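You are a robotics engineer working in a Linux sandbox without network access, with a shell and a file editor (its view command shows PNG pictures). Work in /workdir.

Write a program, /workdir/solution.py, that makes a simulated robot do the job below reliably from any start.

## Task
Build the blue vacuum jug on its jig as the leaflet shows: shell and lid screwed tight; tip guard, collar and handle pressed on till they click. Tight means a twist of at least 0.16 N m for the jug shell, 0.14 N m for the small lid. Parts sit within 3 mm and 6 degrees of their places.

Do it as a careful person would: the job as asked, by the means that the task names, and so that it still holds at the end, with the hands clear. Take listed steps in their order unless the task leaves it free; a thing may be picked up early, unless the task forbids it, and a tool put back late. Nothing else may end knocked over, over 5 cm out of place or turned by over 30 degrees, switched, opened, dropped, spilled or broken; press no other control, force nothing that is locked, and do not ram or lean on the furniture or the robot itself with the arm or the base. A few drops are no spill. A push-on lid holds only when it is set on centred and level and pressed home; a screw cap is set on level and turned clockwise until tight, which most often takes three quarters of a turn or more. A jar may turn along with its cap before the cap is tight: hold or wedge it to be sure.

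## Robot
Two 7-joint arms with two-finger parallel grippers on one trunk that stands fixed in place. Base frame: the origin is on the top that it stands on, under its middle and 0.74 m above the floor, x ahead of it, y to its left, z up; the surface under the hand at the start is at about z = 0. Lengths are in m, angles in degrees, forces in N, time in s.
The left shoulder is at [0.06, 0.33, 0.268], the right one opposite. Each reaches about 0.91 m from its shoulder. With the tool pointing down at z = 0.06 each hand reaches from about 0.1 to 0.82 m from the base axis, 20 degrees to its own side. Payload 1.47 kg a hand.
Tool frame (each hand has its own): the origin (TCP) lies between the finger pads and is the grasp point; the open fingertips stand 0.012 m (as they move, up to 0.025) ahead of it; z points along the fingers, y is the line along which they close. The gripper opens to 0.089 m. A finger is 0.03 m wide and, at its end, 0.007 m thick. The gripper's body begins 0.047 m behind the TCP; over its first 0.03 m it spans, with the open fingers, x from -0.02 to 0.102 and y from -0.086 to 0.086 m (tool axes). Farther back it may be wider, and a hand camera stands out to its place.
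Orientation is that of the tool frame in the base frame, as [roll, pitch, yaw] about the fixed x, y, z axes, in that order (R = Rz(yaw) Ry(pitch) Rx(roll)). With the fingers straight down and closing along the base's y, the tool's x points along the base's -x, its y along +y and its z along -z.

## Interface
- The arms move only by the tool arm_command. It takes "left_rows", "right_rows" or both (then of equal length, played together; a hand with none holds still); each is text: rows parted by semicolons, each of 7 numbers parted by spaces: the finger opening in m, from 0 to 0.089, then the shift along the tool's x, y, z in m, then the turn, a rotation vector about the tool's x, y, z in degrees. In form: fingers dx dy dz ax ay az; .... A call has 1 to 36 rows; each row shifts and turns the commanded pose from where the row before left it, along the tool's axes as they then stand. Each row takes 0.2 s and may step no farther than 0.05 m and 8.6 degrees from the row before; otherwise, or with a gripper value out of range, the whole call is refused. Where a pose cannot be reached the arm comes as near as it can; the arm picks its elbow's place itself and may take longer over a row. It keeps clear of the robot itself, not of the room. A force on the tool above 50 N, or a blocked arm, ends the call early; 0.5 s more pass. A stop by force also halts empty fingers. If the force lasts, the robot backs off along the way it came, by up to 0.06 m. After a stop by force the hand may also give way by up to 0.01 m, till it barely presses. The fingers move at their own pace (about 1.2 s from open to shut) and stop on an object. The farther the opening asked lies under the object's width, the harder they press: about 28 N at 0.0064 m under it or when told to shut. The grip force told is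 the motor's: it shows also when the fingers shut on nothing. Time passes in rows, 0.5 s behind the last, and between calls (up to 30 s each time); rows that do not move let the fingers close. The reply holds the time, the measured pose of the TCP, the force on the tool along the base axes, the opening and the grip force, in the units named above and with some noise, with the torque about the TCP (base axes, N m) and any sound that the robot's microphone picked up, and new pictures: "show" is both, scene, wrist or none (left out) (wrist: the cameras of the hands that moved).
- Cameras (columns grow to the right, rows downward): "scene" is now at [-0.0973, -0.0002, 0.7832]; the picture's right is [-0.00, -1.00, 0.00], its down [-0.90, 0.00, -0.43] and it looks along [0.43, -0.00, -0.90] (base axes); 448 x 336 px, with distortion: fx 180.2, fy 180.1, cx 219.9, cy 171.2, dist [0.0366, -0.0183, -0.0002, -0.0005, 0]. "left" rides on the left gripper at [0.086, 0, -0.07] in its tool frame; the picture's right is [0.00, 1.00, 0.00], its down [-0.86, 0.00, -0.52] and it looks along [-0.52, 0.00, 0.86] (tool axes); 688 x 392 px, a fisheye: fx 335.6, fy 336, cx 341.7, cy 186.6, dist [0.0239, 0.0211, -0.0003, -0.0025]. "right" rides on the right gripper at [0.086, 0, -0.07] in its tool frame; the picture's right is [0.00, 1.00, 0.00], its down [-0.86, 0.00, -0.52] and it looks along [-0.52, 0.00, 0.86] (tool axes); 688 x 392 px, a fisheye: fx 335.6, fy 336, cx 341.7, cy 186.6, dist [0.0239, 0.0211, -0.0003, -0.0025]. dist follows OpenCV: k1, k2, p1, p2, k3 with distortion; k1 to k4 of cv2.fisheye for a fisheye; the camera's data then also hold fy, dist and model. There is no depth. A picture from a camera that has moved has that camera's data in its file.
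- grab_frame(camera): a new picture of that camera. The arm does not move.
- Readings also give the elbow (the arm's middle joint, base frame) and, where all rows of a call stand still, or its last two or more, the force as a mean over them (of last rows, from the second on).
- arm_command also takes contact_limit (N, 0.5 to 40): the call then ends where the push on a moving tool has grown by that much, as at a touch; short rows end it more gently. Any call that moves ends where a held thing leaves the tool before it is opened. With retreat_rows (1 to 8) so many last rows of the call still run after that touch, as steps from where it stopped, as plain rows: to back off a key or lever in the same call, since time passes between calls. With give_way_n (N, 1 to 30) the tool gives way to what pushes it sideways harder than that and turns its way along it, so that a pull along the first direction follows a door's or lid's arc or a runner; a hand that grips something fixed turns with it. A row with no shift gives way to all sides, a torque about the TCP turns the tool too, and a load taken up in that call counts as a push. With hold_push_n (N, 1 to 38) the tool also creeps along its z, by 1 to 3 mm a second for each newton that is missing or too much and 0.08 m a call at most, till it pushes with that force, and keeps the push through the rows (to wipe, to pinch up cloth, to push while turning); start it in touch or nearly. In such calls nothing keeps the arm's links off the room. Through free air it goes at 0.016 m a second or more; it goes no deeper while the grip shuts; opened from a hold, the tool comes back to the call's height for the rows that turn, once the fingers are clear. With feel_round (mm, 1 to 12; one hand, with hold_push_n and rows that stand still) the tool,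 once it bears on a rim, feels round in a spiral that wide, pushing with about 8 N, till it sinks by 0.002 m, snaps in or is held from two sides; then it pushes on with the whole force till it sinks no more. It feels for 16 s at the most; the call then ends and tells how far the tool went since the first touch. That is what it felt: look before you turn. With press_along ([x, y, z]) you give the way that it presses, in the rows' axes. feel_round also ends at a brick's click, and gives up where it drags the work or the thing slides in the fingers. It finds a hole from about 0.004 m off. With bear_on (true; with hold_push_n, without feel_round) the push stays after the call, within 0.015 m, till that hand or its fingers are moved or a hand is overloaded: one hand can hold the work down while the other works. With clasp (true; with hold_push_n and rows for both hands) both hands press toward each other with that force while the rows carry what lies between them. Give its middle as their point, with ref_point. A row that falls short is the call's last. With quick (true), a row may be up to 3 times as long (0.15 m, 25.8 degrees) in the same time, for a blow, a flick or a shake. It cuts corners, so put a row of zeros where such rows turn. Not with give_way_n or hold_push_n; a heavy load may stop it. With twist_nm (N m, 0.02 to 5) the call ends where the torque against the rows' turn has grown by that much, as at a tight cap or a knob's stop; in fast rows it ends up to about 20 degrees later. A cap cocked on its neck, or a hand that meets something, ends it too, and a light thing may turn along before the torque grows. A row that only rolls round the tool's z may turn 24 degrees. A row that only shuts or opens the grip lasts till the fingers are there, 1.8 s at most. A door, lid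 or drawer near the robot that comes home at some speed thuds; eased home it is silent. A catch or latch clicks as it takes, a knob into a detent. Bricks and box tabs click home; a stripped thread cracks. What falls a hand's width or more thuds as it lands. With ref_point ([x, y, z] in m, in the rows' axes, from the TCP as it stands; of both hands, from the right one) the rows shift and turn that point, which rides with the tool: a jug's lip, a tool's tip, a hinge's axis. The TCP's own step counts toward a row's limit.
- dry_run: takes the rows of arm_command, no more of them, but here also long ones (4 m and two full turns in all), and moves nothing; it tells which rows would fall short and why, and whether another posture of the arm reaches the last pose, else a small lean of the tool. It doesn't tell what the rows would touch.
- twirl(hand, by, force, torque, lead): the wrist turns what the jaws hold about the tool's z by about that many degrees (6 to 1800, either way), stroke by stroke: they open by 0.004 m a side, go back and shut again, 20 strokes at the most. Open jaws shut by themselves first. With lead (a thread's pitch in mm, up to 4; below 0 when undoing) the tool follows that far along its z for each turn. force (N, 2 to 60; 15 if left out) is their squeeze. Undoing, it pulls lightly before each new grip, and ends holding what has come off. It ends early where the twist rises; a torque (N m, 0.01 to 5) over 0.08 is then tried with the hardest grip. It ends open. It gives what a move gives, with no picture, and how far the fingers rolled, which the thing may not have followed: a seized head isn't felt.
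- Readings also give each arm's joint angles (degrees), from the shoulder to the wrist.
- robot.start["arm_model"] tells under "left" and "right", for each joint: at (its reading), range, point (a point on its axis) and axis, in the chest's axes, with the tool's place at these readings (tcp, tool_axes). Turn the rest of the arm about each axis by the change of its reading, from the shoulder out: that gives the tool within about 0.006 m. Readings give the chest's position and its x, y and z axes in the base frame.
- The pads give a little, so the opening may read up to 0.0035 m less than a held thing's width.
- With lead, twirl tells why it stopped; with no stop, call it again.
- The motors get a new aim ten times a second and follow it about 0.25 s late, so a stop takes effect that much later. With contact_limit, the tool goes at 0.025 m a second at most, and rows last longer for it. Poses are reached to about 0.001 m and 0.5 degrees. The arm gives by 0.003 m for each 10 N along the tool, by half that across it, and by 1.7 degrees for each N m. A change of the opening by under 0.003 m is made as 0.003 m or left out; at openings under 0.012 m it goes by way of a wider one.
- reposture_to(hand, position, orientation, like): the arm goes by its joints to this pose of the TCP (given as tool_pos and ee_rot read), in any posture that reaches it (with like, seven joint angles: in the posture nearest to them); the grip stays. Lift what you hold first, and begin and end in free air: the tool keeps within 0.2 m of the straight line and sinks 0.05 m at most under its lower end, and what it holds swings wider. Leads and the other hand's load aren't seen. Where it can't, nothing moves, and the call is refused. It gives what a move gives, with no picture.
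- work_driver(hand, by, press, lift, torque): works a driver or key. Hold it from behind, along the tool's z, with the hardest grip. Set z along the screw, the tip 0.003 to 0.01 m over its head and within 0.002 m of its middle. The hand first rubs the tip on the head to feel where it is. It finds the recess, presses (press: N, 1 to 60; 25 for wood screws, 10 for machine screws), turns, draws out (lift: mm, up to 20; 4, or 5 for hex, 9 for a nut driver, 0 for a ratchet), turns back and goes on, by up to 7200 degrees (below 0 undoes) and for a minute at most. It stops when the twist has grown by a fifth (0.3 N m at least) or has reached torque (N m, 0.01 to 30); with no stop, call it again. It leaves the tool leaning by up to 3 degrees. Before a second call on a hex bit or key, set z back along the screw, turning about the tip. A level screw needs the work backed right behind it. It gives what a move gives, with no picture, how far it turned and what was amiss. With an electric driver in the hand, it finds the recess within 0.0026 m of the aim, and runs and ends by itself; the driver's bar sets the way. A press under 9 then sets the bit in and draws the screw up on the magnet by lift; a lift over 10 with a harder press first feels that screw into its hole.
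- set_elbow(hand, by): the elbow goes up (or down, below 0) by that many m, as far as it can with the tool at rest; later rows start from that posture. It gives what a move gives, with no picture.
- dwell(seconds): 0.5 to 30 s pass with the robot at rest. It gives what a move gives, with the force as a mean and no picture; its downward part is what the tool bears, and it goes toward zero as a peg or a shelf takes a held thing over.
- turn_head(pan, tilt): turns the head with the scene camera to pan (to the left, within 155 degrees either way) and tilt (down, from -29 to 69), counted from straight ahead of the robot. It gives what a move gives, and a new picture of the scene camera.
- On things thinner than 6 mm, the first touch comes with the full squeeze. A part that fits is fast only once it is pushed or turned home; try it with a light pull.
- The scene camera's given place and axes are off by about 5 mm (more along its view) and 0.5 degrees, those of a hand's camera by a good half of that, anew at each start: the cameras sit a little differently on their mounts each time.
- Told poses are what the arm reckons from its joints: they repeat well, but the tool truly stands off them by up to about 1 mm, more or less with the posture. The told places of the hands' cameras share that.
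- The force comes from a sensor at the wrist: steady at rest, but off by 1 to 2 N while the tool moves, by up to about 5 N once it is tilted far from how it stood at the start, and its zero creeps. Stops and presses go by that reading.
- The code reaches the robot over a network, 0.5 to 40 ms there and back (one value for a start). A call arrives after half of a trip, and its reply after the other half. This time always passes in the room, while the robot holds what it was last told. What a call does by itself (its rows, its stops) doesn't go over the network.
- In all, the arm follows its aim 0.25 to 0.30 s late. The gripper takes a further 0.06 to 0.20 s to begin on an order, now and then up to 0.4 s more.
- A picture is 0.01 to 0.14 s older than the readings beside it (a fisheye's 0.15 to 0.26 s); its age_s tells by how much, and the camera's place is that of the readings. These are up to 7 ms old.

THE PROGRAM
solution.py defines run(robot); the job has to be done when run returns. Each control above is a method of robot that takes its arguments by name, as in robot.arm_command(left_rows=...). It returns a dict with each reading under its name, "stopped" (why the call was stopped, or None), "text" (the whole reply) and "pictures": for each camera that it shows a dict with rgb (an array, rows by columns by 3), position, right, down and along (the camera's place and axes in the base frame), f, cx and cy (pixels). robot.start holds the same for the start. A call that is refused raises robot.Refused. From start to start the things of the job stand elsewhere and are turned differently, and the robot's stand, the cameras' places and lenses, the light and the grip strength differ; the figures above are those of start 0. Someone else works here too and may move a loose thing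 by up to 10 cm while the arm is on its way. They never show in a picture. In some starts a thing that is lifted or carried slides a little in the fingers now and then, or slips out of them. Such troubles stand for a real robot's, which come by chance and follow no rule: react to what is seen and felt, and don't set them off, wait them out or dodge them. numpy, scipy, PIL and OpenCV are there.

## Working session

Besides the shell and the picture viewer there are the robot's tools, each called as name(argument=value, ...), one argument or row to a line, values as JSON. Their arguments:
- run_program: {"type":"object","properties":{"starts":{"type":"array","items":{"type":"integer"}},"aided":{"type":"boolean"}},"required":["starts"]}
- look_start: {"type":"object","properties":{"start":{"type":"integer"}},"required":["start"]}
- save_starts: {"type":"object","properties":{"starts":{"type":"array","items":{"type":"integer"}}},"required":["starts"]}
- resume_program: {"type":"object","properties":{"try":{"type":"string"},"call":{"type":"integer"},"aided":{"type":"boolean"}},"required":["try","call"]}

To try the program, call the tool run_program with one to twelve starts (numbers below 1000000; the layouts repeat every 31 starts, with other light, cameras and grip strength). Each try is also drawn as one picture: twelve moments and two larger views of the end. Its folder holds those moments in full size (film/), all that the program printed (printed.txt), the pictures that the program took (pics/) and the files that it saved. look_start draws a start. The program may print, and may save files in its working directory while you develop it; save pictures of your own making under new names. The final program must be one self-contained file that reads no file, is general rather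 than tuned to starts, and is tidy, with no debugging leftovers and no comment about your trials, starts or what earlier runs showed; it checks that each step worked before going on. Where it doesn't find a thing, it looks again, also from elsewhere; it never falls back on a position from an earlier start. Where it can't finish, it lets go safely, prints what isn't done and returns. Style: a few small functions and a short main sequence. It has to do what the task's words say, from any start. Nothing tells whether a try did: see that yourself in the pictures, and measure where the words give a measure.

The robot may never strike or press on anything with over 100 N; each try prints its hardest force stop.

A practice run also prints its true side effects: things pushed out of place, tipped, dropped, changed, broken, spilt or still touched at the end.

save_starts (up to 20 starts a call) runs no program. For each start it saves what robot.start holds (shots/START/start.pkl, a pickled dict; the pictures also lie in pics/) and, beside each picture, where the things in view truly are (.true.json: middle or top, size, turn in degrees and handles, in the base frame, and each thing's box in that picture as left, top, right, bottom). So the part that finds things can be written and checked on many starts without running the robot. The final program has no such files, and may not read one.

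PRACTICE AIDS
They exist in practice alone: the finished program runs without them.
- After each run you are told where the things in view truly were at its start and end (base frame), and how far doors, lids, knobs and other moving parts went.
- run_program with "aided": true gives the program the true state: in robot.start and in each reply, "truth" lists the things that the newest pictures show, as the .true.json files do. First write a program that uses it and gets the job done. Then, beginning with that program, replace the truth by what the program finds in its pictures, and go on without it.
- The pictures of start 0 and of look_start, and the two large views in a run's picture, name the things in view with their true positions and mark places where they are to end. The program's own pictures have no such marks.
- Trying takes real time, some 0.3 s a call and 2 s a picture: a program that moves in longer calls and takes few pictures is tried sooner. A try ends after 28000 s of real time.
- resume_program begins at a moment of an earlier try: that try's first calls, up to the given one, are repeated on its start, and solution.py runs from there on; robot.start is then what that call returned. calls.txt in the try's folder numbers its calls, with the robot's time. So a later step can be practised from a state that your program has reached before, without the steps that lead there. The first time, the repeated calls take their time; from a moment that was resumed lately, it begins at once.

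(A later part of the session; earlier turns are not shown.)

```bash
cd /workdir; cat src/3_vision.py
```

```text
# ---------------------------------------------------------------- seeing

TINT_AXES = np.array([[1 / 3, -1, -0.5], [1 / 3, 0, 1], [1 / 3, 1, -0.5]])


def sample(image, pixels):
    if not pixels.size:
        return np.zeros(pixels.shape[:-1] + image.shape[2:])
    grid = pixels.astype(np.float32).reshape(-1, pixels.shape[-2], 2)
    return cv2.remap(image, grid, None, cv2.INTER_LINEAR).reshape(pixels.shape[:-1] + image.shape[2:])


def square(reach, step):
    """Level shifts that fill a square."""
    steps = np.arange(-math.ceil(reach / step), math.ceil(reach / step) + 1) * step
    return np.array(list(itertools.product(steps, steps, [0])))


def bench_grid(spans, level, cell):
    x, y = (np.arange(low, high, cell) for low, high in spans)
    return np.stack(np.broadcast_arrays(x[:, None], y, level), -1)


def edge_field(tone, floor):
    """Per pixel: the edge's direction as a doubled-angle vector of length 0 to 1, and its contrast."""
    smooth = cv2.GaussianBlur(tone, (0, 0), 0.7)
    gx, gy = cv2.Sobel(smooth, -1, 1, 0) / 8, cv2.Sobel(smooth, -1, 0, 1) / 8
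    power = (gx * gx + gy * gy).sum(2)
    scale = power + max(floor ** 2, 6 * np.median(power[power > 0]))
    return np.dstack([(gx * gx - gy * gy).sum(2) / scale, 2 * (gx * gy).sum(2) / scale, np.sqrt(power)])


def adjust(misfit, count):
    """Robust least squares for `count` unknowns, each in units of its expected spread around zero."""
    x = np.zeros(count)
    for scale in (20, 5, 2, 1, 0.5, 0.5, 0.5):
        errors = misfit(x)
        J = np.array([misfit(x + 0.01 * step) - errors for step in np.eye(count)]) / 0.01
        weighted = J / (1 + (errors / scale) ** 2)
        x -= np.linalg.solve(weighted @ J.T + np.eye(count), weighted @ errors + x)
    return x


class View:
    """A hand camera's picture, with the camera's pose and the solids that are in its way."""

    def __init__(self, picture, mount, blinds):
        axes = np.array([picture[name] for name in ("right", "down", "along")]).T
        self.told = Pose(picture["position"], Rotation.from_matrix(axes).as_matrix())
        self.pose, self.blinds = self.told @ mount, blinds
        self.focal, self.middle = np.array([picture["f"], picture["fy"]]), np.array([picture["cx"], picture["cy"]])
        self.lens = [*picture["dist"][::-1], 1]
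        self.tone = np.log(picture["rgb"].astype(np.float32) + 15)
        self.field = edge_field(self.tone, 0.025)
        self.free = np.pad(np.ones(np.array(self.tone.shape[:2]) - 8, np.float32), 4)

    def project(self, points, camera=None):
        local = (points - (camera or self.pose).p) @ (camera or self.pose).R
        off = norm(local[..., :2]) + 1e-9
        angle = np.arctan2(off, local[..., 2])
        bent = angle * np.polyval(self.lens, np.minimum(angle, 1.3) ** 2)
        return local[..., :2] * (bent / off)[..., None] * self.focal + self.middle

    def covers(self, pixels):
        return sample(self.free, pixels) > 0.5

    def claim(self, shape, pose):
        """Leave the pixels of a known thing out of all later searches."""
        for hull in shape.hulls:
            corners = cv2.convexHull(np.clip(self.project(pose.apply(hull)), -1e4, 1e4).round().astype(np.int32))
            cv2.fillConvexPoly(self.free, corners, 0)
            cv2.polylines(self.free, [corners], True, 0, 2)

    def discount(self, shape, pose):
        """Leave just the edges of a known thing out, for something may lie on it."""
        points, directions, _ = self.outline(shape, pose)
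        ends = self.project(points[:, None] + [[-1.7 * MM], [1.7 * MM]] * directions[:, None])
        cv2.polylines(self.free, list(ends.round().astype(np.int32)), False, 0, 4)

    def trace(self, points, directions):
        """The pixels of edge points, and the edges' normals in the picture."""
        pixels = self.project(points)
        along = self.project(points + MM * directions) - pixels
        return pixels, along[..., ::-1] * [1, -1] / norm(along)[..., None]

    def outline(self, shape, pose):
        """Points and directions of the shape's edges that this picture should show, and what share of all they are."""
        points, directions = shape.edges(pose.inverse().apply(self.pose.p))
        points, directions = pose.apply(points), directions @ pose.R.T
        facing = ~hidden(points, self.pose.p, [shape.at(pose)])
        shown = facing & self.covers(self.project(points)) & ~hidden(points, self.pose.p, self.blinds)
        return points[shown], directions[shown], shown.sum() / max(facing.sum(), 1)

    def evidence(self, pixels, normals):
        """How clearly an edge with the given normal runs through each pixel (-1 to 1), and its contrast."""
        field_here = sample(self.field, pixels)
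        nx, ny = normals[..., 0], normals[..., 1]
        return field_here[..., 0] * (nx * nx - ny * ny) + field_here[..., 1] * 2 * nx * ny, field_here[..., 2]

    def match(self, pixels, normals, reach):
        """For each pixel, how far along its normal the nearest edge lies (nan beyond `reach`)."""
        offsets = np.arange(-reach - 0.5, reach + 0.6, 0.5)
        clear, contrast = self.evidence(pixels[:, None] + offsets[:, None] * normals[:, None], normals[:, None])
        before, here, after = contrast[:, :-2], contrast[:, 1:-1], contrast[:, 2:]
        peak = (here > before) & (here >= after) & (clear[:, 1:-1] > 0.3)
        exact = offsets[1:-1] + 0.25 * (before - after) / np.minimum(before - 2 * here + after, -1e-9)
        nearest = np.where(peak, abs(exact), np.inf).argmin(1)
        return np.where(peak.any(1), exact[np.arange(len(pixels)), nearest], np.nan)

    def misfit(self, shape, pose, reach):
        """A function that tells how far the edges seen lie from the shape's, for another pose of it or the camera."""
        points, directions, _ = self.outline(shape, pose)
        pixels, normals = self.trace(points, directions)
        seen = pixels + self.match(pixels, normals, reach)[:, None] * normals
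        points, normals, seen = (a[np.isfinite(seen[:, 0])] for a in (pose.inverse().apply(points), normals, seen))
        return lambda other, camera=None: ((self.project(other.apply(points), camera) - seen) * normals).sum(1)

    def agreement(self, shape, pose, sight=0.25):
        """The share of the shape's edges that the picture shows in place; nan if under `sight` of them are in view."""
        points, directions, shown = self.outline(shape, pose)
        return (abs(self.match(*self.trace(points, directions), 1.5)) < 1).mean() if shown > sight else math.nan

    def slide(self, shape, poses, shifts):
        """The one of the poses, moved by the one of the shifts, that lays the shape's edges best on the picture's."""
        best, found = -math.inf, poses[0]
        for pose in poses:
            points, directions, _ = self.outline(shape, pose)
            if len(points):
                scores = self.evidence(*self.trace(points + shifts[:, None], directions))[0].mean(1)
                if scores.max() > best:
                    best, found = scores.max(), pose.shifted(shifts[scores.argmax()])
        return found

    def fit(self, shape, pose, play, frame=None):
        """Fit the pose to the nearest edges; `play` is how far it may shift along and turn about the frame's axes."""
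        frame = frame or Pose(pose.p)
        local = frame.inverse() @ pose

        def moved(x):
            return frame @ nudged(Pose([0, 0, 0]), play * x) @ local

        for reach in (3, 2, 1.5):
            misfit = self.misfit(shape, pose, reach)
            pose = moved(adjust(lambda x: misfit(moved(x)), 6))
        return pose

    @cached_property
    def gaps(self):
        """For each of twelve directions, how far each pixel is from an edge that runs that way; nan if not free."""
        plain = [np.uint8(self.field[..., :2] @ way[:2] * self.free < 0.6) for way in circle(1, 0, 12)]
        return np.where(self.free, [cv2.distanceTransform(mask, cv2.DIST_L2, 3) for mask in plain], np.nan)

    def likeness(self, shape, middles, turns, slack):
        """For many poses at once, how much of the shape's edges lies within about `slack` of the picture's."""
        picks, counts = shape.aspects
        eyes = np.einsum("nij,ni->nj", turns, self.pose.p - middles)
        sides = (eyes @ shape.SIDES.T).argmax(1)
        points, directions = (picks[sides] @ turns.transpose(0, 2, 1)[:, None]).transpose(1, 0, 2, 3)
        pixels, normals = self.trace(points + middles[:, None], directions)
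        ways = np.round(np.arctan2(normals[..., 1], normals[..., 0]) * 12 / math.pi).astype(int) % 12
        x, y = np.clip(pixels + 0.5, 0, np.array(self.free.shape[::-1]) - 1).astype(int).transpose(2, 0, 1)
        far = self.gaps[ways, y, x] * (norm(eyes) / self.focal[0] / slack)[:, None]
        return np.nan_to_num(1 / (1 + far * far) - 0.3).mean(1) * np.sqrt(counts[sides] / counts.max())

    def locate(self, thing, pose, reach, spins=None):
        """The pose of a thing at rest within `reach` of the given one and turned from it by about one of the spins."""
        spins = spins or (NEARLY if pose.tilt > 8 else thing.headings)
        pixel = norm(thing.middle(pose) - self.pose.p) / self.focal[0]
        pose = self.slide(thing.shape, [pose], square(reach, pixel))
        pose = self.slide(thing.shape, [pose.spun(s, thing.middle(pose)) for s in spins], square(5 * pixel, pixel))
        return self.fit(thing.shape, pose, np.array([3 * MM, 3 * MM, 0.3 * MM, 0, 0, 3 * (len(spins) > 1)]))

    def plan(self, level, cell):
        """The picture laid onto the level plane at that height: cell centres, log colours and what is in sight."""
        coarse = bench_grid(BENCH, level, 0.012)
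        shown = self.covers(self.project(coarse))
        shown[shown] = ~hidden(coarse[shown], self.pose.p, self.blinds)
        covered = np.vstack([coarse[shown], self.pose.p])[:, :2]
        places = bench_grid(np.array([covered.min(0) - 0.012, covered.max(0) + 0.012]).T, level, cell)
        pixels = self.project(places)
        clear = self.covers(pixels) & (sample(np.float32(shown), (places[..., 1::-1] - BENCH[::-1, 0]) / 0.012) > 0)
        blur = 0.4 * cell * self.focal[0] / (self.pose.p[2] - level)
        return places, sample(cv2.GaussianBlur(self.tone, (0, 0), blur), pixels), clear

    @cached_property
    def bench_tone(self):
        _, tones, clear = self.plan(0, 0.01)
        return np.median(tones[clear], 0)

    def guesses(self, thing, rest, tint):
        """(score, pose) for the places where the thing, resting that way, matches the picture in outline and tint."""
        eye = rest.inverse().apply(3 * UP)
        points, directions = thing.shape.edges(eye)
        shown = ~hidden(points, eye, [thing.shape.distance]) & (abs(directions @ rest.R[2]) < 0.7)
        points, directions = rest.apply(points[shown]), directions[shown] @ rest.R.T
        level = np.percentile(points[:, 2], 70 - rest.tilt / 3)
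        near = abs(points[:, 2] - level) < 0.012 + rest.tilt / 5000
        middle = (points[near].min(0) + points[near].max(0)) / 2 * [1, 1, 0] * (rest.tilt > 0)
        points, directions = points[near] - middle, directions[near]
        size = np.median(norm(points[:, :2]))
        headings = ANY_WAY[::2] if rest.tilt else [0] if len(thing.shape.section) else thing.headings
        cell = max(0.0015, size / (12 if len(headings) > 1 else 20))
        places, tones, clear = self.plan(level, cell)
        edges = cv2.split(edge_field(tones, 0.04) * clear[..., None])
        half = int(norm(points[:, :2]).max() / cell) + 2
        spins, maps = [turn("z", degrees) for degrees in headings], []
        for spin in spins:
            dx, dy = spin[:2] @ directions.T
            kernels = np.zeros((2 * half + 1, 2 * half + 1, 2), np.float32)
            np.add.at(kernels, tuple(np.round(spin[:2] @ points.T / cell).astype(int) + half),
                      np.column_stack([dx * dx - dy * dy, -2 * dx * dy]) / len(points))
            maps.append(sum(cv2.filter2D(edges[k], -1, kernels[..., k]) for k in (0, 1)))
        tints = (cv2.GaussianBlur(tones, (0, 0), 0.5 * size / cell) - self.bench_tone) @ TINT_AXES
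        unlike = np.maximum(0, abs(tints - tint) - np.array([0.3, 0.06, 0.03]) * thing.sheen) @ [0.5, 2, 4]
        scores, found = np.max(maps, 0) - unlike, []
        for _ in range(3):
            best = np.unravel_index(scores.argmax(), scores.shape)
            spin = spins[np.argmax([m[best] for m in maps])]
            found.append((scores[best], Pose(places[best] * [1, 1, 0] - spin @ middle, spin) @ rest))
            scores[norm(places - places[best]) < 0.025] = -1
        return found


class Sighting:
    """Stands in for a shape, with just the edges that one picture showed of it, and just where it showed them.
    Long edges are thinned out, so that no direction outweighs the others."""

    def __init__(self, view, shape, pose):
        points, directions, _ = view.outline(shape, pose)
        pixels, normals = view.trace(points, directions)
        across = np.cross(points - view.pose.p, directions) / 100
        share = view.match(pixels, normals, 3) / ((view.project(points + across) - pixels) * normals).sum(1)
        points = pose.inverse().apply(points + share[:, None] * across)
        ways = np.round(np.arctan2(*normals.T) * 4 / math.pi) % 4
        groups = [np.flatnonzero(np.isfinite(share) & (ways == way)) for way in range(4)]
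        most = max(16, np.sort([len(group) for group in groups])[2])
        picks = np.concatenate([group[::math.ceil(len(group) / most) or 1] for group in groups])
        self.seen = np.array([points, directions @ pose.R])[:, picks]

    def edges(self, eye):
        return self.seen

    def at(self, pose):
        return lambda points: np.ones(len(points))


def confirm(thing, pose, views):
    """How well the views, two at least, agree on a thing near that pose, and its pose in the best of them."""
    poses = [view.locate(thing, pose, 0.010) for view in views]
    shares = np.array([view.agreement(thing.shape, seen) for view, seen in zip(views, poses)])
    weights = np.isfinite(shares) / norm([view.pose.p - pose.p for view in views]) ** 3
    if np.count_nonzero(weights) < 2:
        return 0, pose
    return np.nansum(shares * weights) / weights.sum(), poses[np.nanargmax(shares * weights)]


def find(thing, views, hints=()):
    """The pose of a thing on the bench if the views agree on it, else None. `hints` are poses worth a try."""
    guesses = [(score, pose, view) for view in views for rest, tint in ((Pose([0, 0, 0]), thing.tint), *thing.tumbled)
               for score, pose in view.guesses(thing, rest, tint) if score > 0.35]
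    guesses = sorted(guesses, key=lambda guess: -guess[0])[:8] + [(0.6, h, view) for h in hints for view in views]
    best, found = 0, None
    for score, pose, view in guesses:
        if score / 2 + 1 < best or (found and norm(pose.p - found.p) < 0.008):
            continue
        pose = view.locate(thing, pose, 0.004 + thing.shape.radius / 6)
        if view.agreement(thing.shape, pose) > 0.8 * thing.least(pose):
            share, pose = confirm(thing, pose, views)
            if share > thing.least(pose) and score / 2 + share > best:
                best, found = score / 2 + share, pose
    return found


def scatter(thing, low, high, count, rng):
    """Middles and orientations for a thing whose lowest point is somewhere in a box, most of them much like a rest."""
    def shaken(turns):
        return Rotation.from_rotvec(rng.normal(0, 0.2, (len(turns), 3))).as_matrix() @ turns

    pool = Rotation.random(1200, rng).as_matrix()
    for start in range(0, 1200, 100):
        other = shaken(pool[start:])
        lower = thing.shape.depth(other) < thing.shape.depth(pool[start:])
        pool[start:][lower] = other[lower]
    pool[::8] = np.eye(3)
    picks, places = rng.integers(1200, size=count), rng.uniform(low, high, (count, 3))
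    places[::2, 2] = low[2]
    spins = Rotation.from_rotvec(np.outer(rng.uniform(0, 2 * math.pi, count), UP)).as_matrix()
    return places + np.outer(thing.shape.depth(pool)[picks], UP), spins @ pool[picks]


def hunt(thing, views, low, high):
    """The likeliest poses of a thing that may lie any way up in a box: random ones, bettered in ever smaller steps."""
    def score(middles, turns, slack):
        return sum(view.likeness(shape, middles, turns, max(slack * size, 0.6 * MM)) for view in views)

    shape, rng = thing.shape, np.random.default_rng(0)
    size = np.median(norm(np.vstack(shape.hulls) - shape.middle))
    batches = [scatter(thing, low, high, 5000, rng) for _ in range(4 + int(np.prod((high - low)[:2]) / size ** 2 / 40))]
    scores = np.concatenate([score(*batch, 0.2) for batch in batches])
    middles, turns = (np.concatenate(part) for part in zip(*batches))
    for count, spread in zip(np.geomspace(400, 6, 24).astype(int), np.geomspace(0.2, 0.03, 24)):
        order = np.argsort(-scores)[:5000]
        kinds = np.round(np.hstack([middles / size, turns[:, :, 2]])[order] * 2)
        best = order[np.sort(np.unique(kinds, axis=0, return_index=True)[1])[:count]]
        steps = rng.normal(0, spread, (len(best), 2000 // count, 6)) * (np.arange(2000 // count) > 0)[:, None]
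        middles = (middles[best, None] + 0.7 * size * steps[..., :3]).reshape(-1, 3)
        turns = Rotation.from_rotvec(steps[..., 3:].reshape(-1, 3)).as_matrix() @ turns[best].repeat(2000 // count, 0)
        middles[:, 2] = np.maximum(middles[:, 2], shape.depth(turns))
        scores = score(middles, turns, spread)
        keep = scores.reshape(len(best), -1).argmax(1) + np.arange(len(best)) * (2000 // count)
        middles, turns, scores = middles[keep], turns[keep], scores[keep]
    return [Pose(middle - R @ shape.middle, R) for middle, R in zip(middles, turns)]


def fit_all(shape, pose, views):
    """Fit all six freedoms of the pose to the nearest edges in all views."""
    def moved(x):
        return nudged(pose @ Pose(shape.middle), x * [2 * MM, 2 * MM, 2 * MM, 3, 3, 3]) @ Pose(-shape.middle)

    for reach in (3, 2, 1.5):
        misfits = [view.misfit(shape, pose, reach) for view in views]
        pose = moved(adjust(lambda x: np.concatenate([misfit(moved(x)) for misfit in misfits]), 6))
    return pose


def agreed(thing, pose, views):
    """How far the views, on the whole, show the thing's edges in place."""
    shares = np.array([view.agreement(thing.shape, pose, 0.15) for view in views])
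    return shares[np.isfinite(shares)].mean() if np.isfinite(shares).any() else 0


def rating(thing, pose, views, solids):
    """The likeness of the thing at that pose; nothing if it would stand in a solid or its edges are not there."""
    points = pose.apply(np.vstack(thing.shape.hulls))
    if np.percentile(np.min([solid(points) for solid in solids], 0), 5) < -2.5 * MM:
        return 0
    likeness = np.mean([view.likeness(thing.shape, thing.middle(pose)[None], pose.R[None], 0.8 * MM) for view in views])
    return likeness * (agreed(thing, pose, views) > 0.4)


def calibrate(views, jig):
    """The camera's offset on its mount and the jig's pose, from one hand's views of the jig."""
    def state(x):
        return (nudged(Pose([0, 0, 0]), x[:6] * [3 * MM, 3 * MM, 5 * MM, 0.3, 0.3, 0.3]),
                nudged(jig, x[6:] * [5 * MM, 5 * MM, 0.5 * MM, 0.1, 0.1, 1]))

    def errors(x):
        mount, pose = state(x)
        return np.concatenate([misfit(pose, view.told @ mount) for misfit, view in zip(misfits, views)])

    loose = np.array([3 * MM, 3 * MM, 6 * MM, 0.5, 0.5, 1])
    poses = [view.fit(JIG.shape, view.locate(JIG, jig, 0.014, range(-3, 4)), loose) for view in views]
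    misfits = [view.misfit(JIG.shape, pose, 1.5) for view, pose in zip(views, poses)]
    for reach in (3, 2, 1.5):
        mount, pose = state(adjust(errors, 12))
        for view in views:
            view.pose = view.told @ mount
        misfits = [view.misfit(JIG.shape, pose, reach) for view in views]
    if not np.nanmedian([view.agreement(JIG.shape, pose) for view in views]) > 0.4:
        raise Trouble("the pictures of the jig do not agree with each other")
    return mount, Pose(pose.p * [1, 1, 0], turn("z", pose.yaw))
```

```bash
cd /workdir; cat src/4_arms.py
```

```text
# ---------------------------------------------------------------- arms

CAMERA = Pose([0.086, 0, -0.07], turn("y", -31) @ turn("z", 90))
COLUMN = Shape([(0, 0), (68, 0), (80, 35), (80, 100), (62, 135), (62, 320), (0, 320)], rims=[(62, 320)])
PADS = 18
LONGEST_LEG = np.array([50, 50, 50, 50, 30, 30, 70])
BENDING = 0.25 * MM
POSTURES = np.array([[-0.7 * swing, -10, swing, 130, 0, 55, 0] for swing in (0, -30, 30, -60, 60)], float)


def finger_reach(opening):
    """How far the fingertips stand ahead of the TCP; the jaws swing on 55 mm links."""
    return math.sqrt(0.055 ** 2 - (opening / 2 - 0.009) ** 2) - 0.030


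def hand_balls(opening):
    """Balls (x, y, z, radius; tool frame) that cover the hand, those of the pads first."""
    tip, half = finger_reach(opening), opening / 2
    balls = [(x, s * (half + r), tip - back, r) for s in (-1, 1) for x in (-0.011, 0, 0.011)
             for back, r in ((0.004, 0.004), (0.016, 0.006), (0.030, 0.007))]
    for s in (-1, 1):
        balls += [(0, s * (half + 0.014), tip - 0.047, 0.014), (0, s * (half + 0.030), tip - 0.070, 0.013)]
        balls += [(x, s * 0.042, -0.059, 0.013) for x in (-0.015, 0.015)]
        balls += [(0, s * 0.022, z, 0.034) for z in (-0.080, -0.120)]
    balls += [(-0.04, 0, -0.098, 0.026), (0.055, 0, -0.105, 0.015), (0.088, 0, -0.080, 0.024)]
    balls += [(0, 0, z, 0.046) for z in (-0.170, -0.215, -0.255)]
    return np.array(balls)


def gap(balls, pose, solids):
    """The least gap between the solids and balls that ride with the pose."""
    return min((solid(pose.apply(balls[:, :3])) - balls[:, 3]).min() for solid in solids)


def hand_shape(opening):
    """The fingers and the hand's body, as far as they stand in the camera's way."""
    tip, half = finger_reach(opening) / MM, opening / 2 / MM
    finger = [(16, half + 0.5, half + 9, tip - 45, tip + 1), (13, half + 4, half + 18, tip - 60, tip - 7),
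              (17, max(half - 14, 0), half + 42, -75, tip - 42), (36, 0, 57, -150, -45)]
    return Shape(blocks=[[(-x, x), sorted((s * inner, s * outer)), (back, front)]
                         for x, inner, outer, back, front in finger for s in (-1, 1)])


@dataclass
class Load:
    """A part in the hand, how it is held and its pose in the tool frame. `cost` tells how awkward the grip is, `rest`
    is how the part can be set down from it, and `swing` how far it may swing (radians)."""
    part: Thing
    hold: "Hold"
    pose: Pose
    cost: float = 0.0
    rest: Pose = field(default_factory=Pose)
    sighting: Sighting = None
    swing: float = 0.0

    @property
    def balls(self):
        points = np.vstack(self.part.shape.hulls)
        points = self.pose.apply(points[np.linspace(0, len(points) - 1, 60).astype(int)])
        return np.column_stack([points, 2 * MM + self.swing * norm(points)])


class Chain:
    """Kinematics of one arm, for many postures at a time (joint angles in degrees)."""

    def __init__(self, model, chest):
        self.zero, self.range = np.array(model["at"]), np.array(model["range"])
        self.points = np.array(model["point"] + [model["tcp"]]) + chest
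        self.axes = np.array(model["axis"]) / norm(model["axis"])[:, None]
        self.tool = np.array(model["tool_axes"]).T

    def forward(self, q):
        """Tool places and axes, and the joints' places and axes."""
        R, p = np.tile(np.eye(3), (len(q), 1, 1)), np.tile(self.points[0], (len(q), 1))
        places, axes = [], []
        for i, angle in enumerate(np.radians(q - self.zero).T[..., None, None]):
            places.append(p)
            axes.append(R @ self.axes[i])
            cross = np.cross(np.eye(3), self.axes[i])
            R = R @ (np.eye(3) + np.sin(angle) * cross + (1 - np.cos(angle)) * (cross @ cross))
            p = p + R @ (self.points[i + 1] - self.points[i])
        return p, R @ self.tool, np.stack(places, 1), np.stack(axes, 1)

    def solve(self, poses, seeds, steps=25):
        """Postures near the seeds that reach the poses, and which of them do. Joint 3 stays as seeded."""
        goal_p, goal_R = np.array([g.p for g in poses]), np.array([g.R for g in poses])
        q = np.array(seeds, float)
        for _ in range(steps):
            p, R, places, axes = self.forward(q)
            error = np.hstack([goal_p - p, 0.3 * Rotation.from_matrix(goal_R @ R.transpose(0, 2, 1)).as_rotvec()])
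            J = np.concatenate([np.cross(axes, p[:, None] - places), 0.3 * axes], 2)
            J[:, 2] = 0
            step = (J @ np.linalg.solve(J.transpose(0, 2, 1) @ J + 1e-4 * np.eye(6), error[..., None]))[..., 0]
            q += np.degrees(step) * np.minimum(1, 0.6 / (abs(step).max(1, keepdims=True) + 1e-9))
            q[:, ::2] = wrap(q[:, ::2])
        return q, (norm(error) < 0.5 * MM) & (self.slack(q) > 1)

    def slack(self, q):
        return np.minimum(q - self.range[:, 0], self.range[:, 1] - q).min(1)

    def balls(self, q, hand):
        """Centres of balls that cover hand, wrist, forearm, elbow and upper arm, and their radii."""
        p, R, places, axes = self.forward(q)
        shoulder, elbow, wrist = places[:, 1], places[:, 3], places[:, 4]
        along = np.sign(((elbow - wrist) * axes[:, 4]).sum(1, keepdims=True)) * axes[:, 4]
        links = [wrist + k * along for k in (0, 0.08, 0.16, 0.24)]
        links += [elbow + k * axes[:, 3] for k in (-0.07, 0, 0.07)]
        links += [shoulder + k * (places[:, 2] - shoulder) for k in (0.65, 0.35)]
        centres = np.concatenate([p[:, None] + hand[:, :3] @ R.transpose(0, 2, 1), np.stack(links, 1)], 1)
        return centres, np.append(hand[:, 3], [0.062] * len(links))


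class Arm:
    """One arm: its readings, its camera, straight moves of the tool and planned moves by the joints."""

    def __init__(self, cell, side):
        self.cell, self.side = cell, side
        self.chain = Chain(cell.robot.start["arm_model"][side], cell.robot.start["chest position"])
        self.shoulder = self.chain.points[0]
        self.outward = 1 if side == "left" else -1
        self.opening = OPEN
        self.aimed = self.pose
        self.mount = Pose()
        self.load = None
        self.refused = np.full((1, 7), 999.0)

    def reading(self, name):
        return self.cell.readings[f"{self.side}_{name}"]

    @property
    def pose(self):
        return Pose(self.reading("tool_pos"), turn("xyz", self.reading("ee_rot")))

    @property
    def joints(self):
        return np.array(self.reading("joint angles"))

    @property
    def wound(self):
        """How far the wrist is turned clockwise from the middle of its range."""
        return -self.outward * self.joints[6]

    @property
    def width(self):
        return self.reading("grip_width")

    @property
    def force(self):
        return np.array(self.reading("force"))

    @property
    def load_pose(self):
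        return self.pose @ self.load.pose

    def rows(self, poses):
        """One row for each of the poses. Rows count from the commanded pose, `aimed`."""
        steps = [a.inverse() @ b for a, b in zip([self.aimed, *poses], poses)]
        rows = [(self.opening, *step.p, *Rotation.from_matrix(step.R).as_rotvec(degrees=True)) for step in steps]
        return {f"{self.side}_rows": "; ".join(" ".join(f"{value:.6f}" for value in row) for row in rows)}

    def can_follow(self, poses):
        """Whether the robot would let the tool go on through the poses. If not, this posture is shunned from now on."""
        short = "fall short" in self.cell.robot.dry_run(**self.rows(poses))["text"]
        if short:
            self.refused = np.vstack([self.refused, self.joints])
        return not short

    def follow(self, poses, **options):
        """Lead the tool through the poses."""
        reply = self.cell.call("arm_command", **self.rows(poses), **options)
        way, self.aimed = poses[-1].p - self.aimed.p, poses[-1]
        if "on the row's line" in reply["text"]:
            self.aimed = self.aimed.shifted(way * (way @ (self.pose.p - self.aimed.p)) / max(way @ way, 1e-12))
        elif "hold_push_n" in options and not reply["stopped"]:
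            self.aimed = Pose(self.pose.p, self.aimed.R)
        elif reply["stopped"] or norm(self.pose.p - self.aimed.p) > 0.005 + MM * norm(self.force):
            self.aimed = self.pose
            why = reply["stopped"] or "it fell short"
            if "twist_nm" not in options or "left the tool" in why or "its limit" in why:
                self.halt(why)
        return reply

    def halt(self, why):
        """The arm runs on a little after a stop, and further rows count from where it comes to rest."""
        self.cell.call("dwell", seconds=0.5)
        self.aimed = self.pose
        raise Trouble(f"the {self.side} hand did not get there ({why})")

    def wait(self, rows=1, **options):
        return self.follow([self.aimed] * rows, **options)

    def fingers(self, opening):
        self.opening = float(np.clip(opening, 0, OPEN))
        self.wait(2)

    def move(self, goal, step=0.02, **options):
        """Move the tool along a straight line; tells whether a touch ended the move."""
        now = self.aimed
        by = np.append(goal.p - now.p, Rotation.from_matrix(goal.R @ now.R.T).as_rotvec(degrees=True))
        count = int(np.clip(math.ceil(max(norm(by[:3]) / step, norm(by[3:]) / 6)), 1, 36))
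        return bool(self.follow([nudged(now, by * (k + 1) / count) for k in range(count)], **options)["stopped"])

    def rise(self, height, step=0.02, **options):
        return self.move(self.aimed.shifted(height * UP), step, **options)

    def ease(self):
        """Take back a push that was held through a call."""
        self.wait(8, hold_push_n=1, give_way_n=1)

    def press(self, force, done):
        """Bear down step by step, up to that force or till `done(how far the tool has sunk)`, then ease off.
        The arm bends outward under the push, so its aim is led inward against that."""
        start, slack = self.pose.p, self.force
        inward = (self.shoulder - start) * [1, 1, 0] / norm((self.shoulder - start)[:2])
        while (self.force - slack)[2] < force and not done(start[2] - self.pose.p[2]):
            aside = (start - self.pose.p + BENDING * (self.force - slack)) * [0.7, 0.7, 0]
            depth = np.clip((force - (self.force - slack)[2]) * BENDING, MM, 2 * MM)
            self.move(self.aimed.shifted(aside + depth * (0.4 * inward - UP)))
        self.move(Pose([*start[:2], self.pose.p[2] + 0.5 * MM], self.aimed.R), step=0.003)

    def twist(self, about, degrees, rate=6, **options):
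        """Turn the tool clockwise about the vertical through a point; tells whether a torque ended the turn."""
        count = math.ceil(abs(degrees) / rate)
        poses = [self.aimed.spun(-degrees * (k + 1) / count, about) for k in range(count)]
        return bool(self.follow(poses, **options)["stopped"])

    def settle(self, goal, point=(0, 0, 0)):
        """Move to the goal, and correct what the arm's sag and coarse steps leave over at a point of the tool frame."""
        self.move(goal)
        miss = goal.apply(point) - self.pose.apply(point)
        if abs(miss).max() > 0.65 * MM:
            self.move(goal.shifted(miss.round(3) * (abs(miss) > 0.65 * MM)))

    def grasp(self, load, pose):
        """Shut the fingers on a part that lies at `pose`; they centre it between them."""
        self.fingers(load.hold.width - load.hold.squeeze)
        beside = self.pose.inverse().apply((pose @ load.pose.inverse()).p) * [1, 0, 1]
        self.load = replace(load, pose=load.pose.shifted(beside))
        self.check_grip()

    def holds(self):
        """Whether the fingers stand and press as they should on the part that they took."""
        if not self.load:
            return False
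        if self.reading("gripper_force") < 1:
            self.wait(3)
        hold = self.load.hold
        return -min(0.0035, 0.8 * hold.squeeze) < self.width - hold.width < 0.003 and self.reading("gripper_force") > 1

    def check_grip(self):
        if not self.holds():
            raise Trouble(f"the fingers stand at {self.width / MM:.1f} mm, not at {self.load.hold.width / MM:.1f}")

    def release(self):
        self.cell.last[self.load.part] = self.load_pose
        opening, self.load = self.load.hold.width + 0.009, None
        self.fingers(opening)

    def withdraw(self):
        """Draw the hand back along its fingers, or upward where there is no room behind it."""
        goals = [self.aimed.backed(back).shifted(up * UP) for back, up in ((0.057, 0), (0.04, 0.04), (0, 0.057))]
        q, good = self.chain.solve(goals, [self.joints] * 3)
        goal = goals[np.argmax(np.minimum(self.room(q, self.cell.solids([self.cell.in_work])), 0.002) + good)]
        self.move(self.aimed.shifted(0.2 * (goal.p - self.aimed.p)), step=0.004)
        self.move(goal)

    def look(self, blinds=()):
        picture = self.wait(show="wrist")["pictures"][self.side]
        return View(picture, self.mount, [hand_shape(self.width).at(self.pose), *blinds])

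    def room(self, q, solids, opening=None, load=None):
        """For each posture, the least gap to the solids, the bench and the robot itself."""
        hand = hand_balls(self.width if opening is None else opening)
        bare = len(hand)
        hand = np.vstack([hand, (load or self.load).balls]) if load or self.load else hand
        centres, radii = self.chain.balls(q, hand)
        gaps = np.min([solid(centres) for solid in solids], 0) - radii
        above = (centres[..., 2] - radii)[:, :bare]
        above[:, :PADS] += np.where(above[:, :PADS] > -2 * MM, 1, 0)
        column = COLUMN.distance(centres[:, :len(hand) + 2] - self.shoulder * [1, 1, 0]) - radii[:len(hand) + 2]
        other = self.cell.other(self)
        others, other_radii = other.chain.balls(other.joints[None], hand_balls(OPEN)[PADS:])
        between = (norm(centres[:, PADS:, None] - others[0]) - radii[PADS:, None] - other_radii).min((1, 2))
        beside = (cylinder(Pose(other.shoulder), 0.085, -0.3, 0.05)(centres) - radii).min(1)
        return np.min([gaps.min(1), above.min(1), column.min(1), between - 0.03, beside - 0.01], 0)

    def allowed(self, q):
        """Which postures are neither folded far back nor like one that the robot has refused."""
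        return (q[:, 1] > -60) & (abs(q[:, None, :6] - self.refused[:, :6]).max(2).min(1) > 5)

    def options(self, ways, solids, opening=None, load=None):
        """Rank the postures in which the arm can go each way (a list of tool poses) without a touch.

        Returns (cost, index of the way, posture at its first pose), the cheapest first."""
        index = np.repeat(np.arange(len(ways)), len(POSTURES))
        wrists = np.array([way[0].p - 0.25 * way[0].R[:, 2] for way in ways])[index] - self.shoulder
        q = np.tile(POSTURES, (len(ways), 1))
        q[:, 0] -= self.outward * np.degrees(np.arctan2(wrists[:, 1], wrists[:, 0]))
        cost, first = abs(q[:, 2]) / 60, None
        for k in range(len(ways[0])):
            before = q
            q, good = self.chain.solve([ways[i][k] for i in index], q, steps=12 if k else 35)
            room = self.room(q, solids, opening, load)
            good &= (room > 0.002) & self.allowed(q) & ((k == 0) | (abs(q - before).max(1) < 70))
            cost = cost + np.maximum(0, 1 - room / 0.025) ** 2 * 8 + np.maximum(0, 1 - self.chain.slack(q) / 25) * 2
            cost = cost + np.maximum(0, 1 - q[:, 3] / 60) * 4 + np.maximum(0, -45 - q[:, 1]) / 5 + abs(q[:, 6]) / 200
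            first = (first if k else q)[good]
            q, cost, index = q[good], cost[good], index[good]
            if not len(q):
                return []
        return [(cost[i], index[i], first[i]) for i in np.argsort(cost)]

    def route(self, goal, solids, swing=0.2):
        """The postures of a clear way from the present one to `goal`, a low one with a load; empty if there is none."""
        ends, solids = np.array([self.joints, goal]), [*solids, lambda points: points[..., 2]]
        shifts = [(x, y, z) for z in (0.05, 0.12, 0.22)
                  for x, y in ((0, 0), (0.07, 0), (-0.07, 0), (0, 0.07), (0, -0.07))]
        poses = [Pose(p + by, R) for p, R in zip(*self.chain.forward(ends)[:2]) for by in shifts]
        vias, good = self.chain.solve(poses, np.repeat(ends, len(shifts), 0), steps=15)
        rests = [[pan, lift - 25, 0, 115 - lift, 0, 65 + 2 * lift, ends[:, 6].mean()]
                 for pan in (0, 30, 60) for lift in (-5, 10)]
        nodes = np.vstack([ends, vias[good], rests])
        load = self.load and replace(self.load, swing=swing)
        gaps = self.room(nodes, solids, load=load)
        usable = (gaps > 0.015) & self.allowed(nodes) | (np.arange(len(nodes)) < 2)
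        nodes, gaps = nodes[usable], np.minimum(0.02, gaps[usable] - 0.003)
        heights = self.chain.forward(nodes)[0][:, 2] * bool(load)
        lengths = norm((nodes[:, None] - nodes) * [1, 1, 1, 1, 0.4, 0.6, 0.2]) + 25 + 400 * heights
        clear = set()
        while True:
            total, before = dijkstra(lengths, indices=0, return_predecessors=True)
            if total[1] > 1e4:
                return []
            path = [1]
            while path[0]:
                path.insert(0, before[path[0]])
            for a, b in set(zip(path, path[1:])) - clear:
                t = np.linspace(0, 1, 5 + int(abs(nodes[a] - nodes[b]).max() / 2))
                along = np.clip(np.minimum(t, 1 - t) * lengths[a, b] / 60 - 0.3, 0, 1)
                wanted = along * 0.02 + (1 - along) * np.where(t < 0.5, gaps[a], gaps[b])
                if (self.room(nodes[a] + np.outer(t, nodes[b] - nodes[a]), solids, load=load) >= wanted).all():
                    clear.add((a, b))
                else:
                    lengths[a, b] = 1e5
            if clear.issuperset(zip(path, path[1:])):
                return list(nodes[path])

    def travel(self, goal, solids):
        """Go by the joints to the posture `goal`, in legs too short to stray far; tells whether it got there."""
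        path = self.route(goal, solids) or self.route(goal, solids, swing=0.05)
        legs = [np.linspace(a, b, 2 + int(abs((b - a) / LONGEST_LEG).max()))[1:] for a, b in zip(path, path[1:])]
        for q in itertools.chain(*legs):
            pose = Pose(*(part[0] for part in self.chain.forward(q[None])[:2]))
            try:
                reply = self.cell.call("reposture_to", hand=self.side, position=pose.p.tolist(), like=q.tolist(),
                                       orientation=Rotation.from_matrix(pose.R).as_euler("xyz", degrees=True).tolist())
            except self.cell.robot.Refused:
                self.refused = np.vstack([self.refused, q])
                return False
            self.aimed = pose
            if reply["stopped"]:
                self.halt(reply["stopped"])
        return bool(path)

    def go(self, ways, skip=()):
        """Go to the first pose of the best of the ways that can be reached; returns that way, or None."""
        for _, index, q in self.options(ways, self.cell.solids(skip))[:8]:
            if self.travel(q, self.cell.solids()):
                return ways[index]
        return None
```

```bash
cd /workdir; cat src/5_cell.py
```

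```text
# ---------------------------------------------------------------- the work cell

SEARCH_ORDER = [JIG, LEAFLET, SHELL, GASKET, RING, STRAINER, LID, COLLAR, CAP, CUSHION, GUARD, STAND, LINER, CUP]
OVERVIEWS = [(0.30, 0.10), (0.30, -0.10), (0.30, 0.38), (0.30, -0.34), (0.47, 0.36), (0.17, 0.12), (0.47, -0.34),
             (0.36, 0.50), (0.17, -0.14), (0.42, 0.0), (0.55, 0.44), (0.55, -0.44), (0.20, 0.48), (0.20, -0.48)]
TILES, TILE = list(itertools.product((0.12, 0.36, 0.58), (-0.46, -0.15, 0.15, 0.46))), np.array([0.16, 0.16, 0.015])
HEAD_POLE = cylinder(Pose([-0.01, 0, 0]), 0.06, 0, 0.9)
HALF_BENCH = 0.63


class Cell:
    """The robot with its latest readings, and where the things on its bench are known to be. `in_work` is the part
    whose place would be in doubt after a trouble, and `engaged` the one whose thread has taken."""

    def __init__(self, robot):
        self.robot, self.readings = robot, dict(robot.start)
        self.arms = [Arm(self, "left"), Arm(self, "right")]
        self.where, self.last = {}, {}
        self.missing = set(SEARCH_ORDER)
        self.built, self.in_work, self.engaged = [], None, None
        self.heard = ""
        centres, radii = self.arms[0].chain.balls(self.arms[0].joints[None], hand_balls(OPEN))
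        self.wall = max(HALF_BENCH - 0.1, (centres[..., 1] + radii).max() + 0.01)

    def call(self, name, **arguments):
        reply = getattr(self.robot, name)(**arguments)
        self.readings.update(reply)
        self.heard += "".join(line for line in reply["text"].splitlines() if line.startswith("heard"))
        return reply

    def enter(self, thing, pose):
        """Note where a thing is. The handle and its stand tell each other's places."""
        self.where[thing] = pose
        self.missing.discard(thing)
        if thing is STAND:
            self.where[HANDLE] = pose @ ON_STAND
        elif thing is HANDLE and abs(pose.p[2]) < 0.003 and pose.tilt < 3:
            self.where[STAND] = STAND.settled(pose @ ON_STAND.inverse())

    def lose(self, thing):
        """The thing is no longer known to be where it was."""
        if thing in self.where:
            self.last[thing] = self.where.pop(thing)
        self.missing.add(thing)

    def other(self, arm):
        return self.arms[arm is self.arms[0]]

    def solids(self, skip=(), where=None):
        """What an arm has to keep clear of. While things are missing, that is all the space they could fill."""
        solids = [thing.solid(pose) for thing, pose in (where or self.where).items() if thing not in skip]
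        wall = self.where[JIG].p[1] + HALF_BENCH if JIG in self.where else self.wall
        solids += [HEAD_POLE, lambda points: wall - points[..., 1]]
        if self.missing:
            span = max(thing.span for thing in self.missing) + 0.01
            solids += [cylinder(self.where[part], 0.05, 0, part.shape.height + span) for part in self.built]
            solids.append(lambda points: points[..., 2] - span)
        return solids

    def blinds(self, but):
        return [thing.solid(pose) for thing, pose in self.where.items() if thing is not but]

    def park(self, arm):
        rests = [Pose([x, y * arm.outward, 0.36], tool_down(0)) for x, y in ((0.33, 0.36), (0.38, 0.30))]
        if not any(norm(arm.pose.p - rest.p) < 0.01 or arm.go([[rest]]) for rest in rests):
            raise Trouble(f"the {arm.side} arm finds no way to its rest")

    def overview(self, spot, views):
        """Add a picture from above that spot to the views, if a hand gets there."""
        arm = self.arms[bool(spot[1] < 0)]
        self.park(self.other(arm))
        for lean in (-31, -15, -45):
            tools = [tool_down(yaw, lean) for yaw in (0, 180)]
            if arm.go([[Pose([*spot, 0] - R @ CAMERA.apply(0.45 * UP), R)] for R in tools]):
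                views.append(arm.look())
                for thing in self.where:
                    self.mark(thing, views[-1:])
                return

    def search(self, things, least):
        """Look from above one spot after another, `least` of them at least, till the things are found."""
        views = []
        for spot in OVERVIEWS:
            self.overview(spot, views)
            if len(views) >= least and self.identify(things, views):
                break
        for arm in self.arms:
            self.park(arm)
        if not self.missing.isdisjoint([JIG, LEAFLET]):
            raise Trouble("the jig or the leaflet is not found")

    def mark(self, thing, views):
        for view in views:
            if thing is LEAFLET:
                view.blinds.append(thing.solid(self.where[thing]))
            elif thing is not CUP:
                view.claim(thing.shape, self.where[thing])

    def hints(self, thing):
        """Places worth a look for a thing that others may hide: the cup under the liner, the leaflet behind the jig."""
        if thing is CUP and LINER in self.where:
            return [Pose(self.where[LINER].p * [1, 1, 0])]
        if thing is LEAFLET and JIG in self.where:
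            return [Pose(self.where[JIG].p + [0.19, aside, 0]) for aside in (-0.08, 0, 0.08)]
        return []

    def identify(self, things, views):
        """Enter those of the missing things that the views show; tells whether that was all of them."""
        for thing in [thing for thing in things if thing in self.missing]:
            hints = self.hints(thing)
            pose = find(thing, views, hints)
            if pose and min(norm((thing.middle(pose) - view.pose.p)[:2]) for view in views) > 0.2:
                self.overview(thing.middle(pose)[:2], views)
                pose = find(thing, views, hints)
            if pose:
                self.enter(thing, thing.settled(pose))
                self.mark(thing, views)
        return self.missing.isdisjoint(things)

    def masked_look(self, arm):
        """A picture in which the robot and the known things on the bench are left out."""
        view = arm.look(self.blinds(None))
        view.claim(hand_shape(arm.width), arm.pose)
        for each in self.arms:
            view.claim(COLUMN, Pose(each.shoulder * [1, 1, 0]))
        for thing, pose in self.where.items():
            if thing not in (JIG, *self.built):
                (view.claim if thing.shape.height > 0.05 else view.discount)(thing.shape, pose)
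        return view

    def look_around(self, point, distance):
        """Pictures of a place from up to four sides."""
        views, arms = [], sorted(self.arms, key=lambda arm: norm(arm.shoulder - point))
        for yaw in heading(point - arms[0].shoulder) + np.array([-135, -45, 45, 135]):
            tools = [tool_down(yaw + aside, lean) for lean in (0, -15) for aside in (0, -20, 20)]
            for arm, away in itertools.product(arms, distance + np.array([0, 0.05, 0.1, 0.18])):
                self.park(self.other(arm))
                if arm.go([[Pose(point - R @ CAMERA.apply([0, -0.1 * away, away]), R)] for R in tools]):
                    if arm.opening < OPEN:
                        arm.fingers(OPEN)
                    views.append(self.masked_look(arm))
                    break
        return views

    def scan(self, thing, middle, half, hints):
        """The rating and the pose of what looks most like the thing, with its lowest point in a box."""
        views = self.look_around(middle + thing.span / 4 * UP, 0.2 + half[0] / 3)
        if len(views) < 2:
            return 0, None
        poses = [view.locate(thing, hint, 0.003) for hint in hints for view in views]
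        poses += hunt(thing, views, np.maximum(middle - half, [-1, -1, 0]), middle + half)
        poses = [fit_all(thing.shape, pose, views) for pose in poses]
        solids = [*self.blinds(None), lambda points: points[..., 2]]
        return max(((rating(thing, pose, views, solids), pose) for pose in poses), key=lambda rated: rated[0])

    def recover(self, thing, places=()):
        """Hunt for a thing that may lie any way up: in the places given as (middle, half size, poses worth a try),
        then near where it last was, then all over the bench. What looks like it gets a closer look."""
        jig = self.where[JIG]
        last = thing.middle(self.last.get(thing, jig))[:2]
        spots = [last, *sorted(np.array(TILES) + [0, jig.p[1]], key=lambda spot: norm(spot - last))]
        best, found = 0.6 * thing.likely, None
        for middle, half, hints in [*places, *((np.append(spot, TILE[2]), TILE, []) for spot in spots)]:
            score, pose = self.scan(thing, middle, half, hints)
            if score > 0.6 * thing.likely:
                lowest = thing.middle(pose) - thing.shape.depth(pose.R) * UP
                closer = self.scan(thing, lowest, np.array([0.015, 0.015, 0.006]), [pose])
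                score, pose = closer if closer[0] > 0.75 * score else (0.75 * score, pose)
            if score > best:
                best, found = score, pose
            if best > thing.likely:
                break
        for arm in self.arms:
            self.park(arm)
        if not found:
            raise Trouble(f"the {thing.name} is not found")
        self.enter(thing, thing.settled(found))

    def study_jig(self, arm, stations):
        """Pictures of the jig from the stations, each given as a heading and a height of the tool."""
        self.park(self.other(arm))
        jig, views = self.where[JIG], []
        for yaw, height in stations:
            yaw += heading(jig.p - arm.shoulder)
            for up in (0, 0.03, 0.08):
                if arm.go([[Pose(jig.p + (height + up) * UP, tool_down(yaw + d))] for d in (0, -20, 20)]):
                    views.append(arm.look(self.blinds(JIG)))
                    break
        return views

    def get_ready(self):
        """Find all things, and find out how each hand's camera sits on its mount."""
        for arm in self.arms:
            arm.rise(0.38 - arm.pose.p[2])
        self.search([JIG, LEAFLET], least=2)
        views = {arm: self.study_jig(arm, [(-45, 0.2), (135, 0.2)]) for arm in self.arms}
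        for arm in self.arms:
            arm.mount, self.where[JIG] = calibrate(views[arm], self.where[JIG])
        self.lose(LEAFLET)
        self.search(SEARCH_ORDER, least=4)
        for thing in [thing for thing in SEARCH_ORDER if thing in self.missing]:
            self.recover(thing)
        for arm in self.arms:
            views[arm] += self.study_jig(arm, [(90, 0.075), (-90, 0.075)])
            arm.mount, self.where[JIG] = calibrate(views[arm], self.where[JIG])
```

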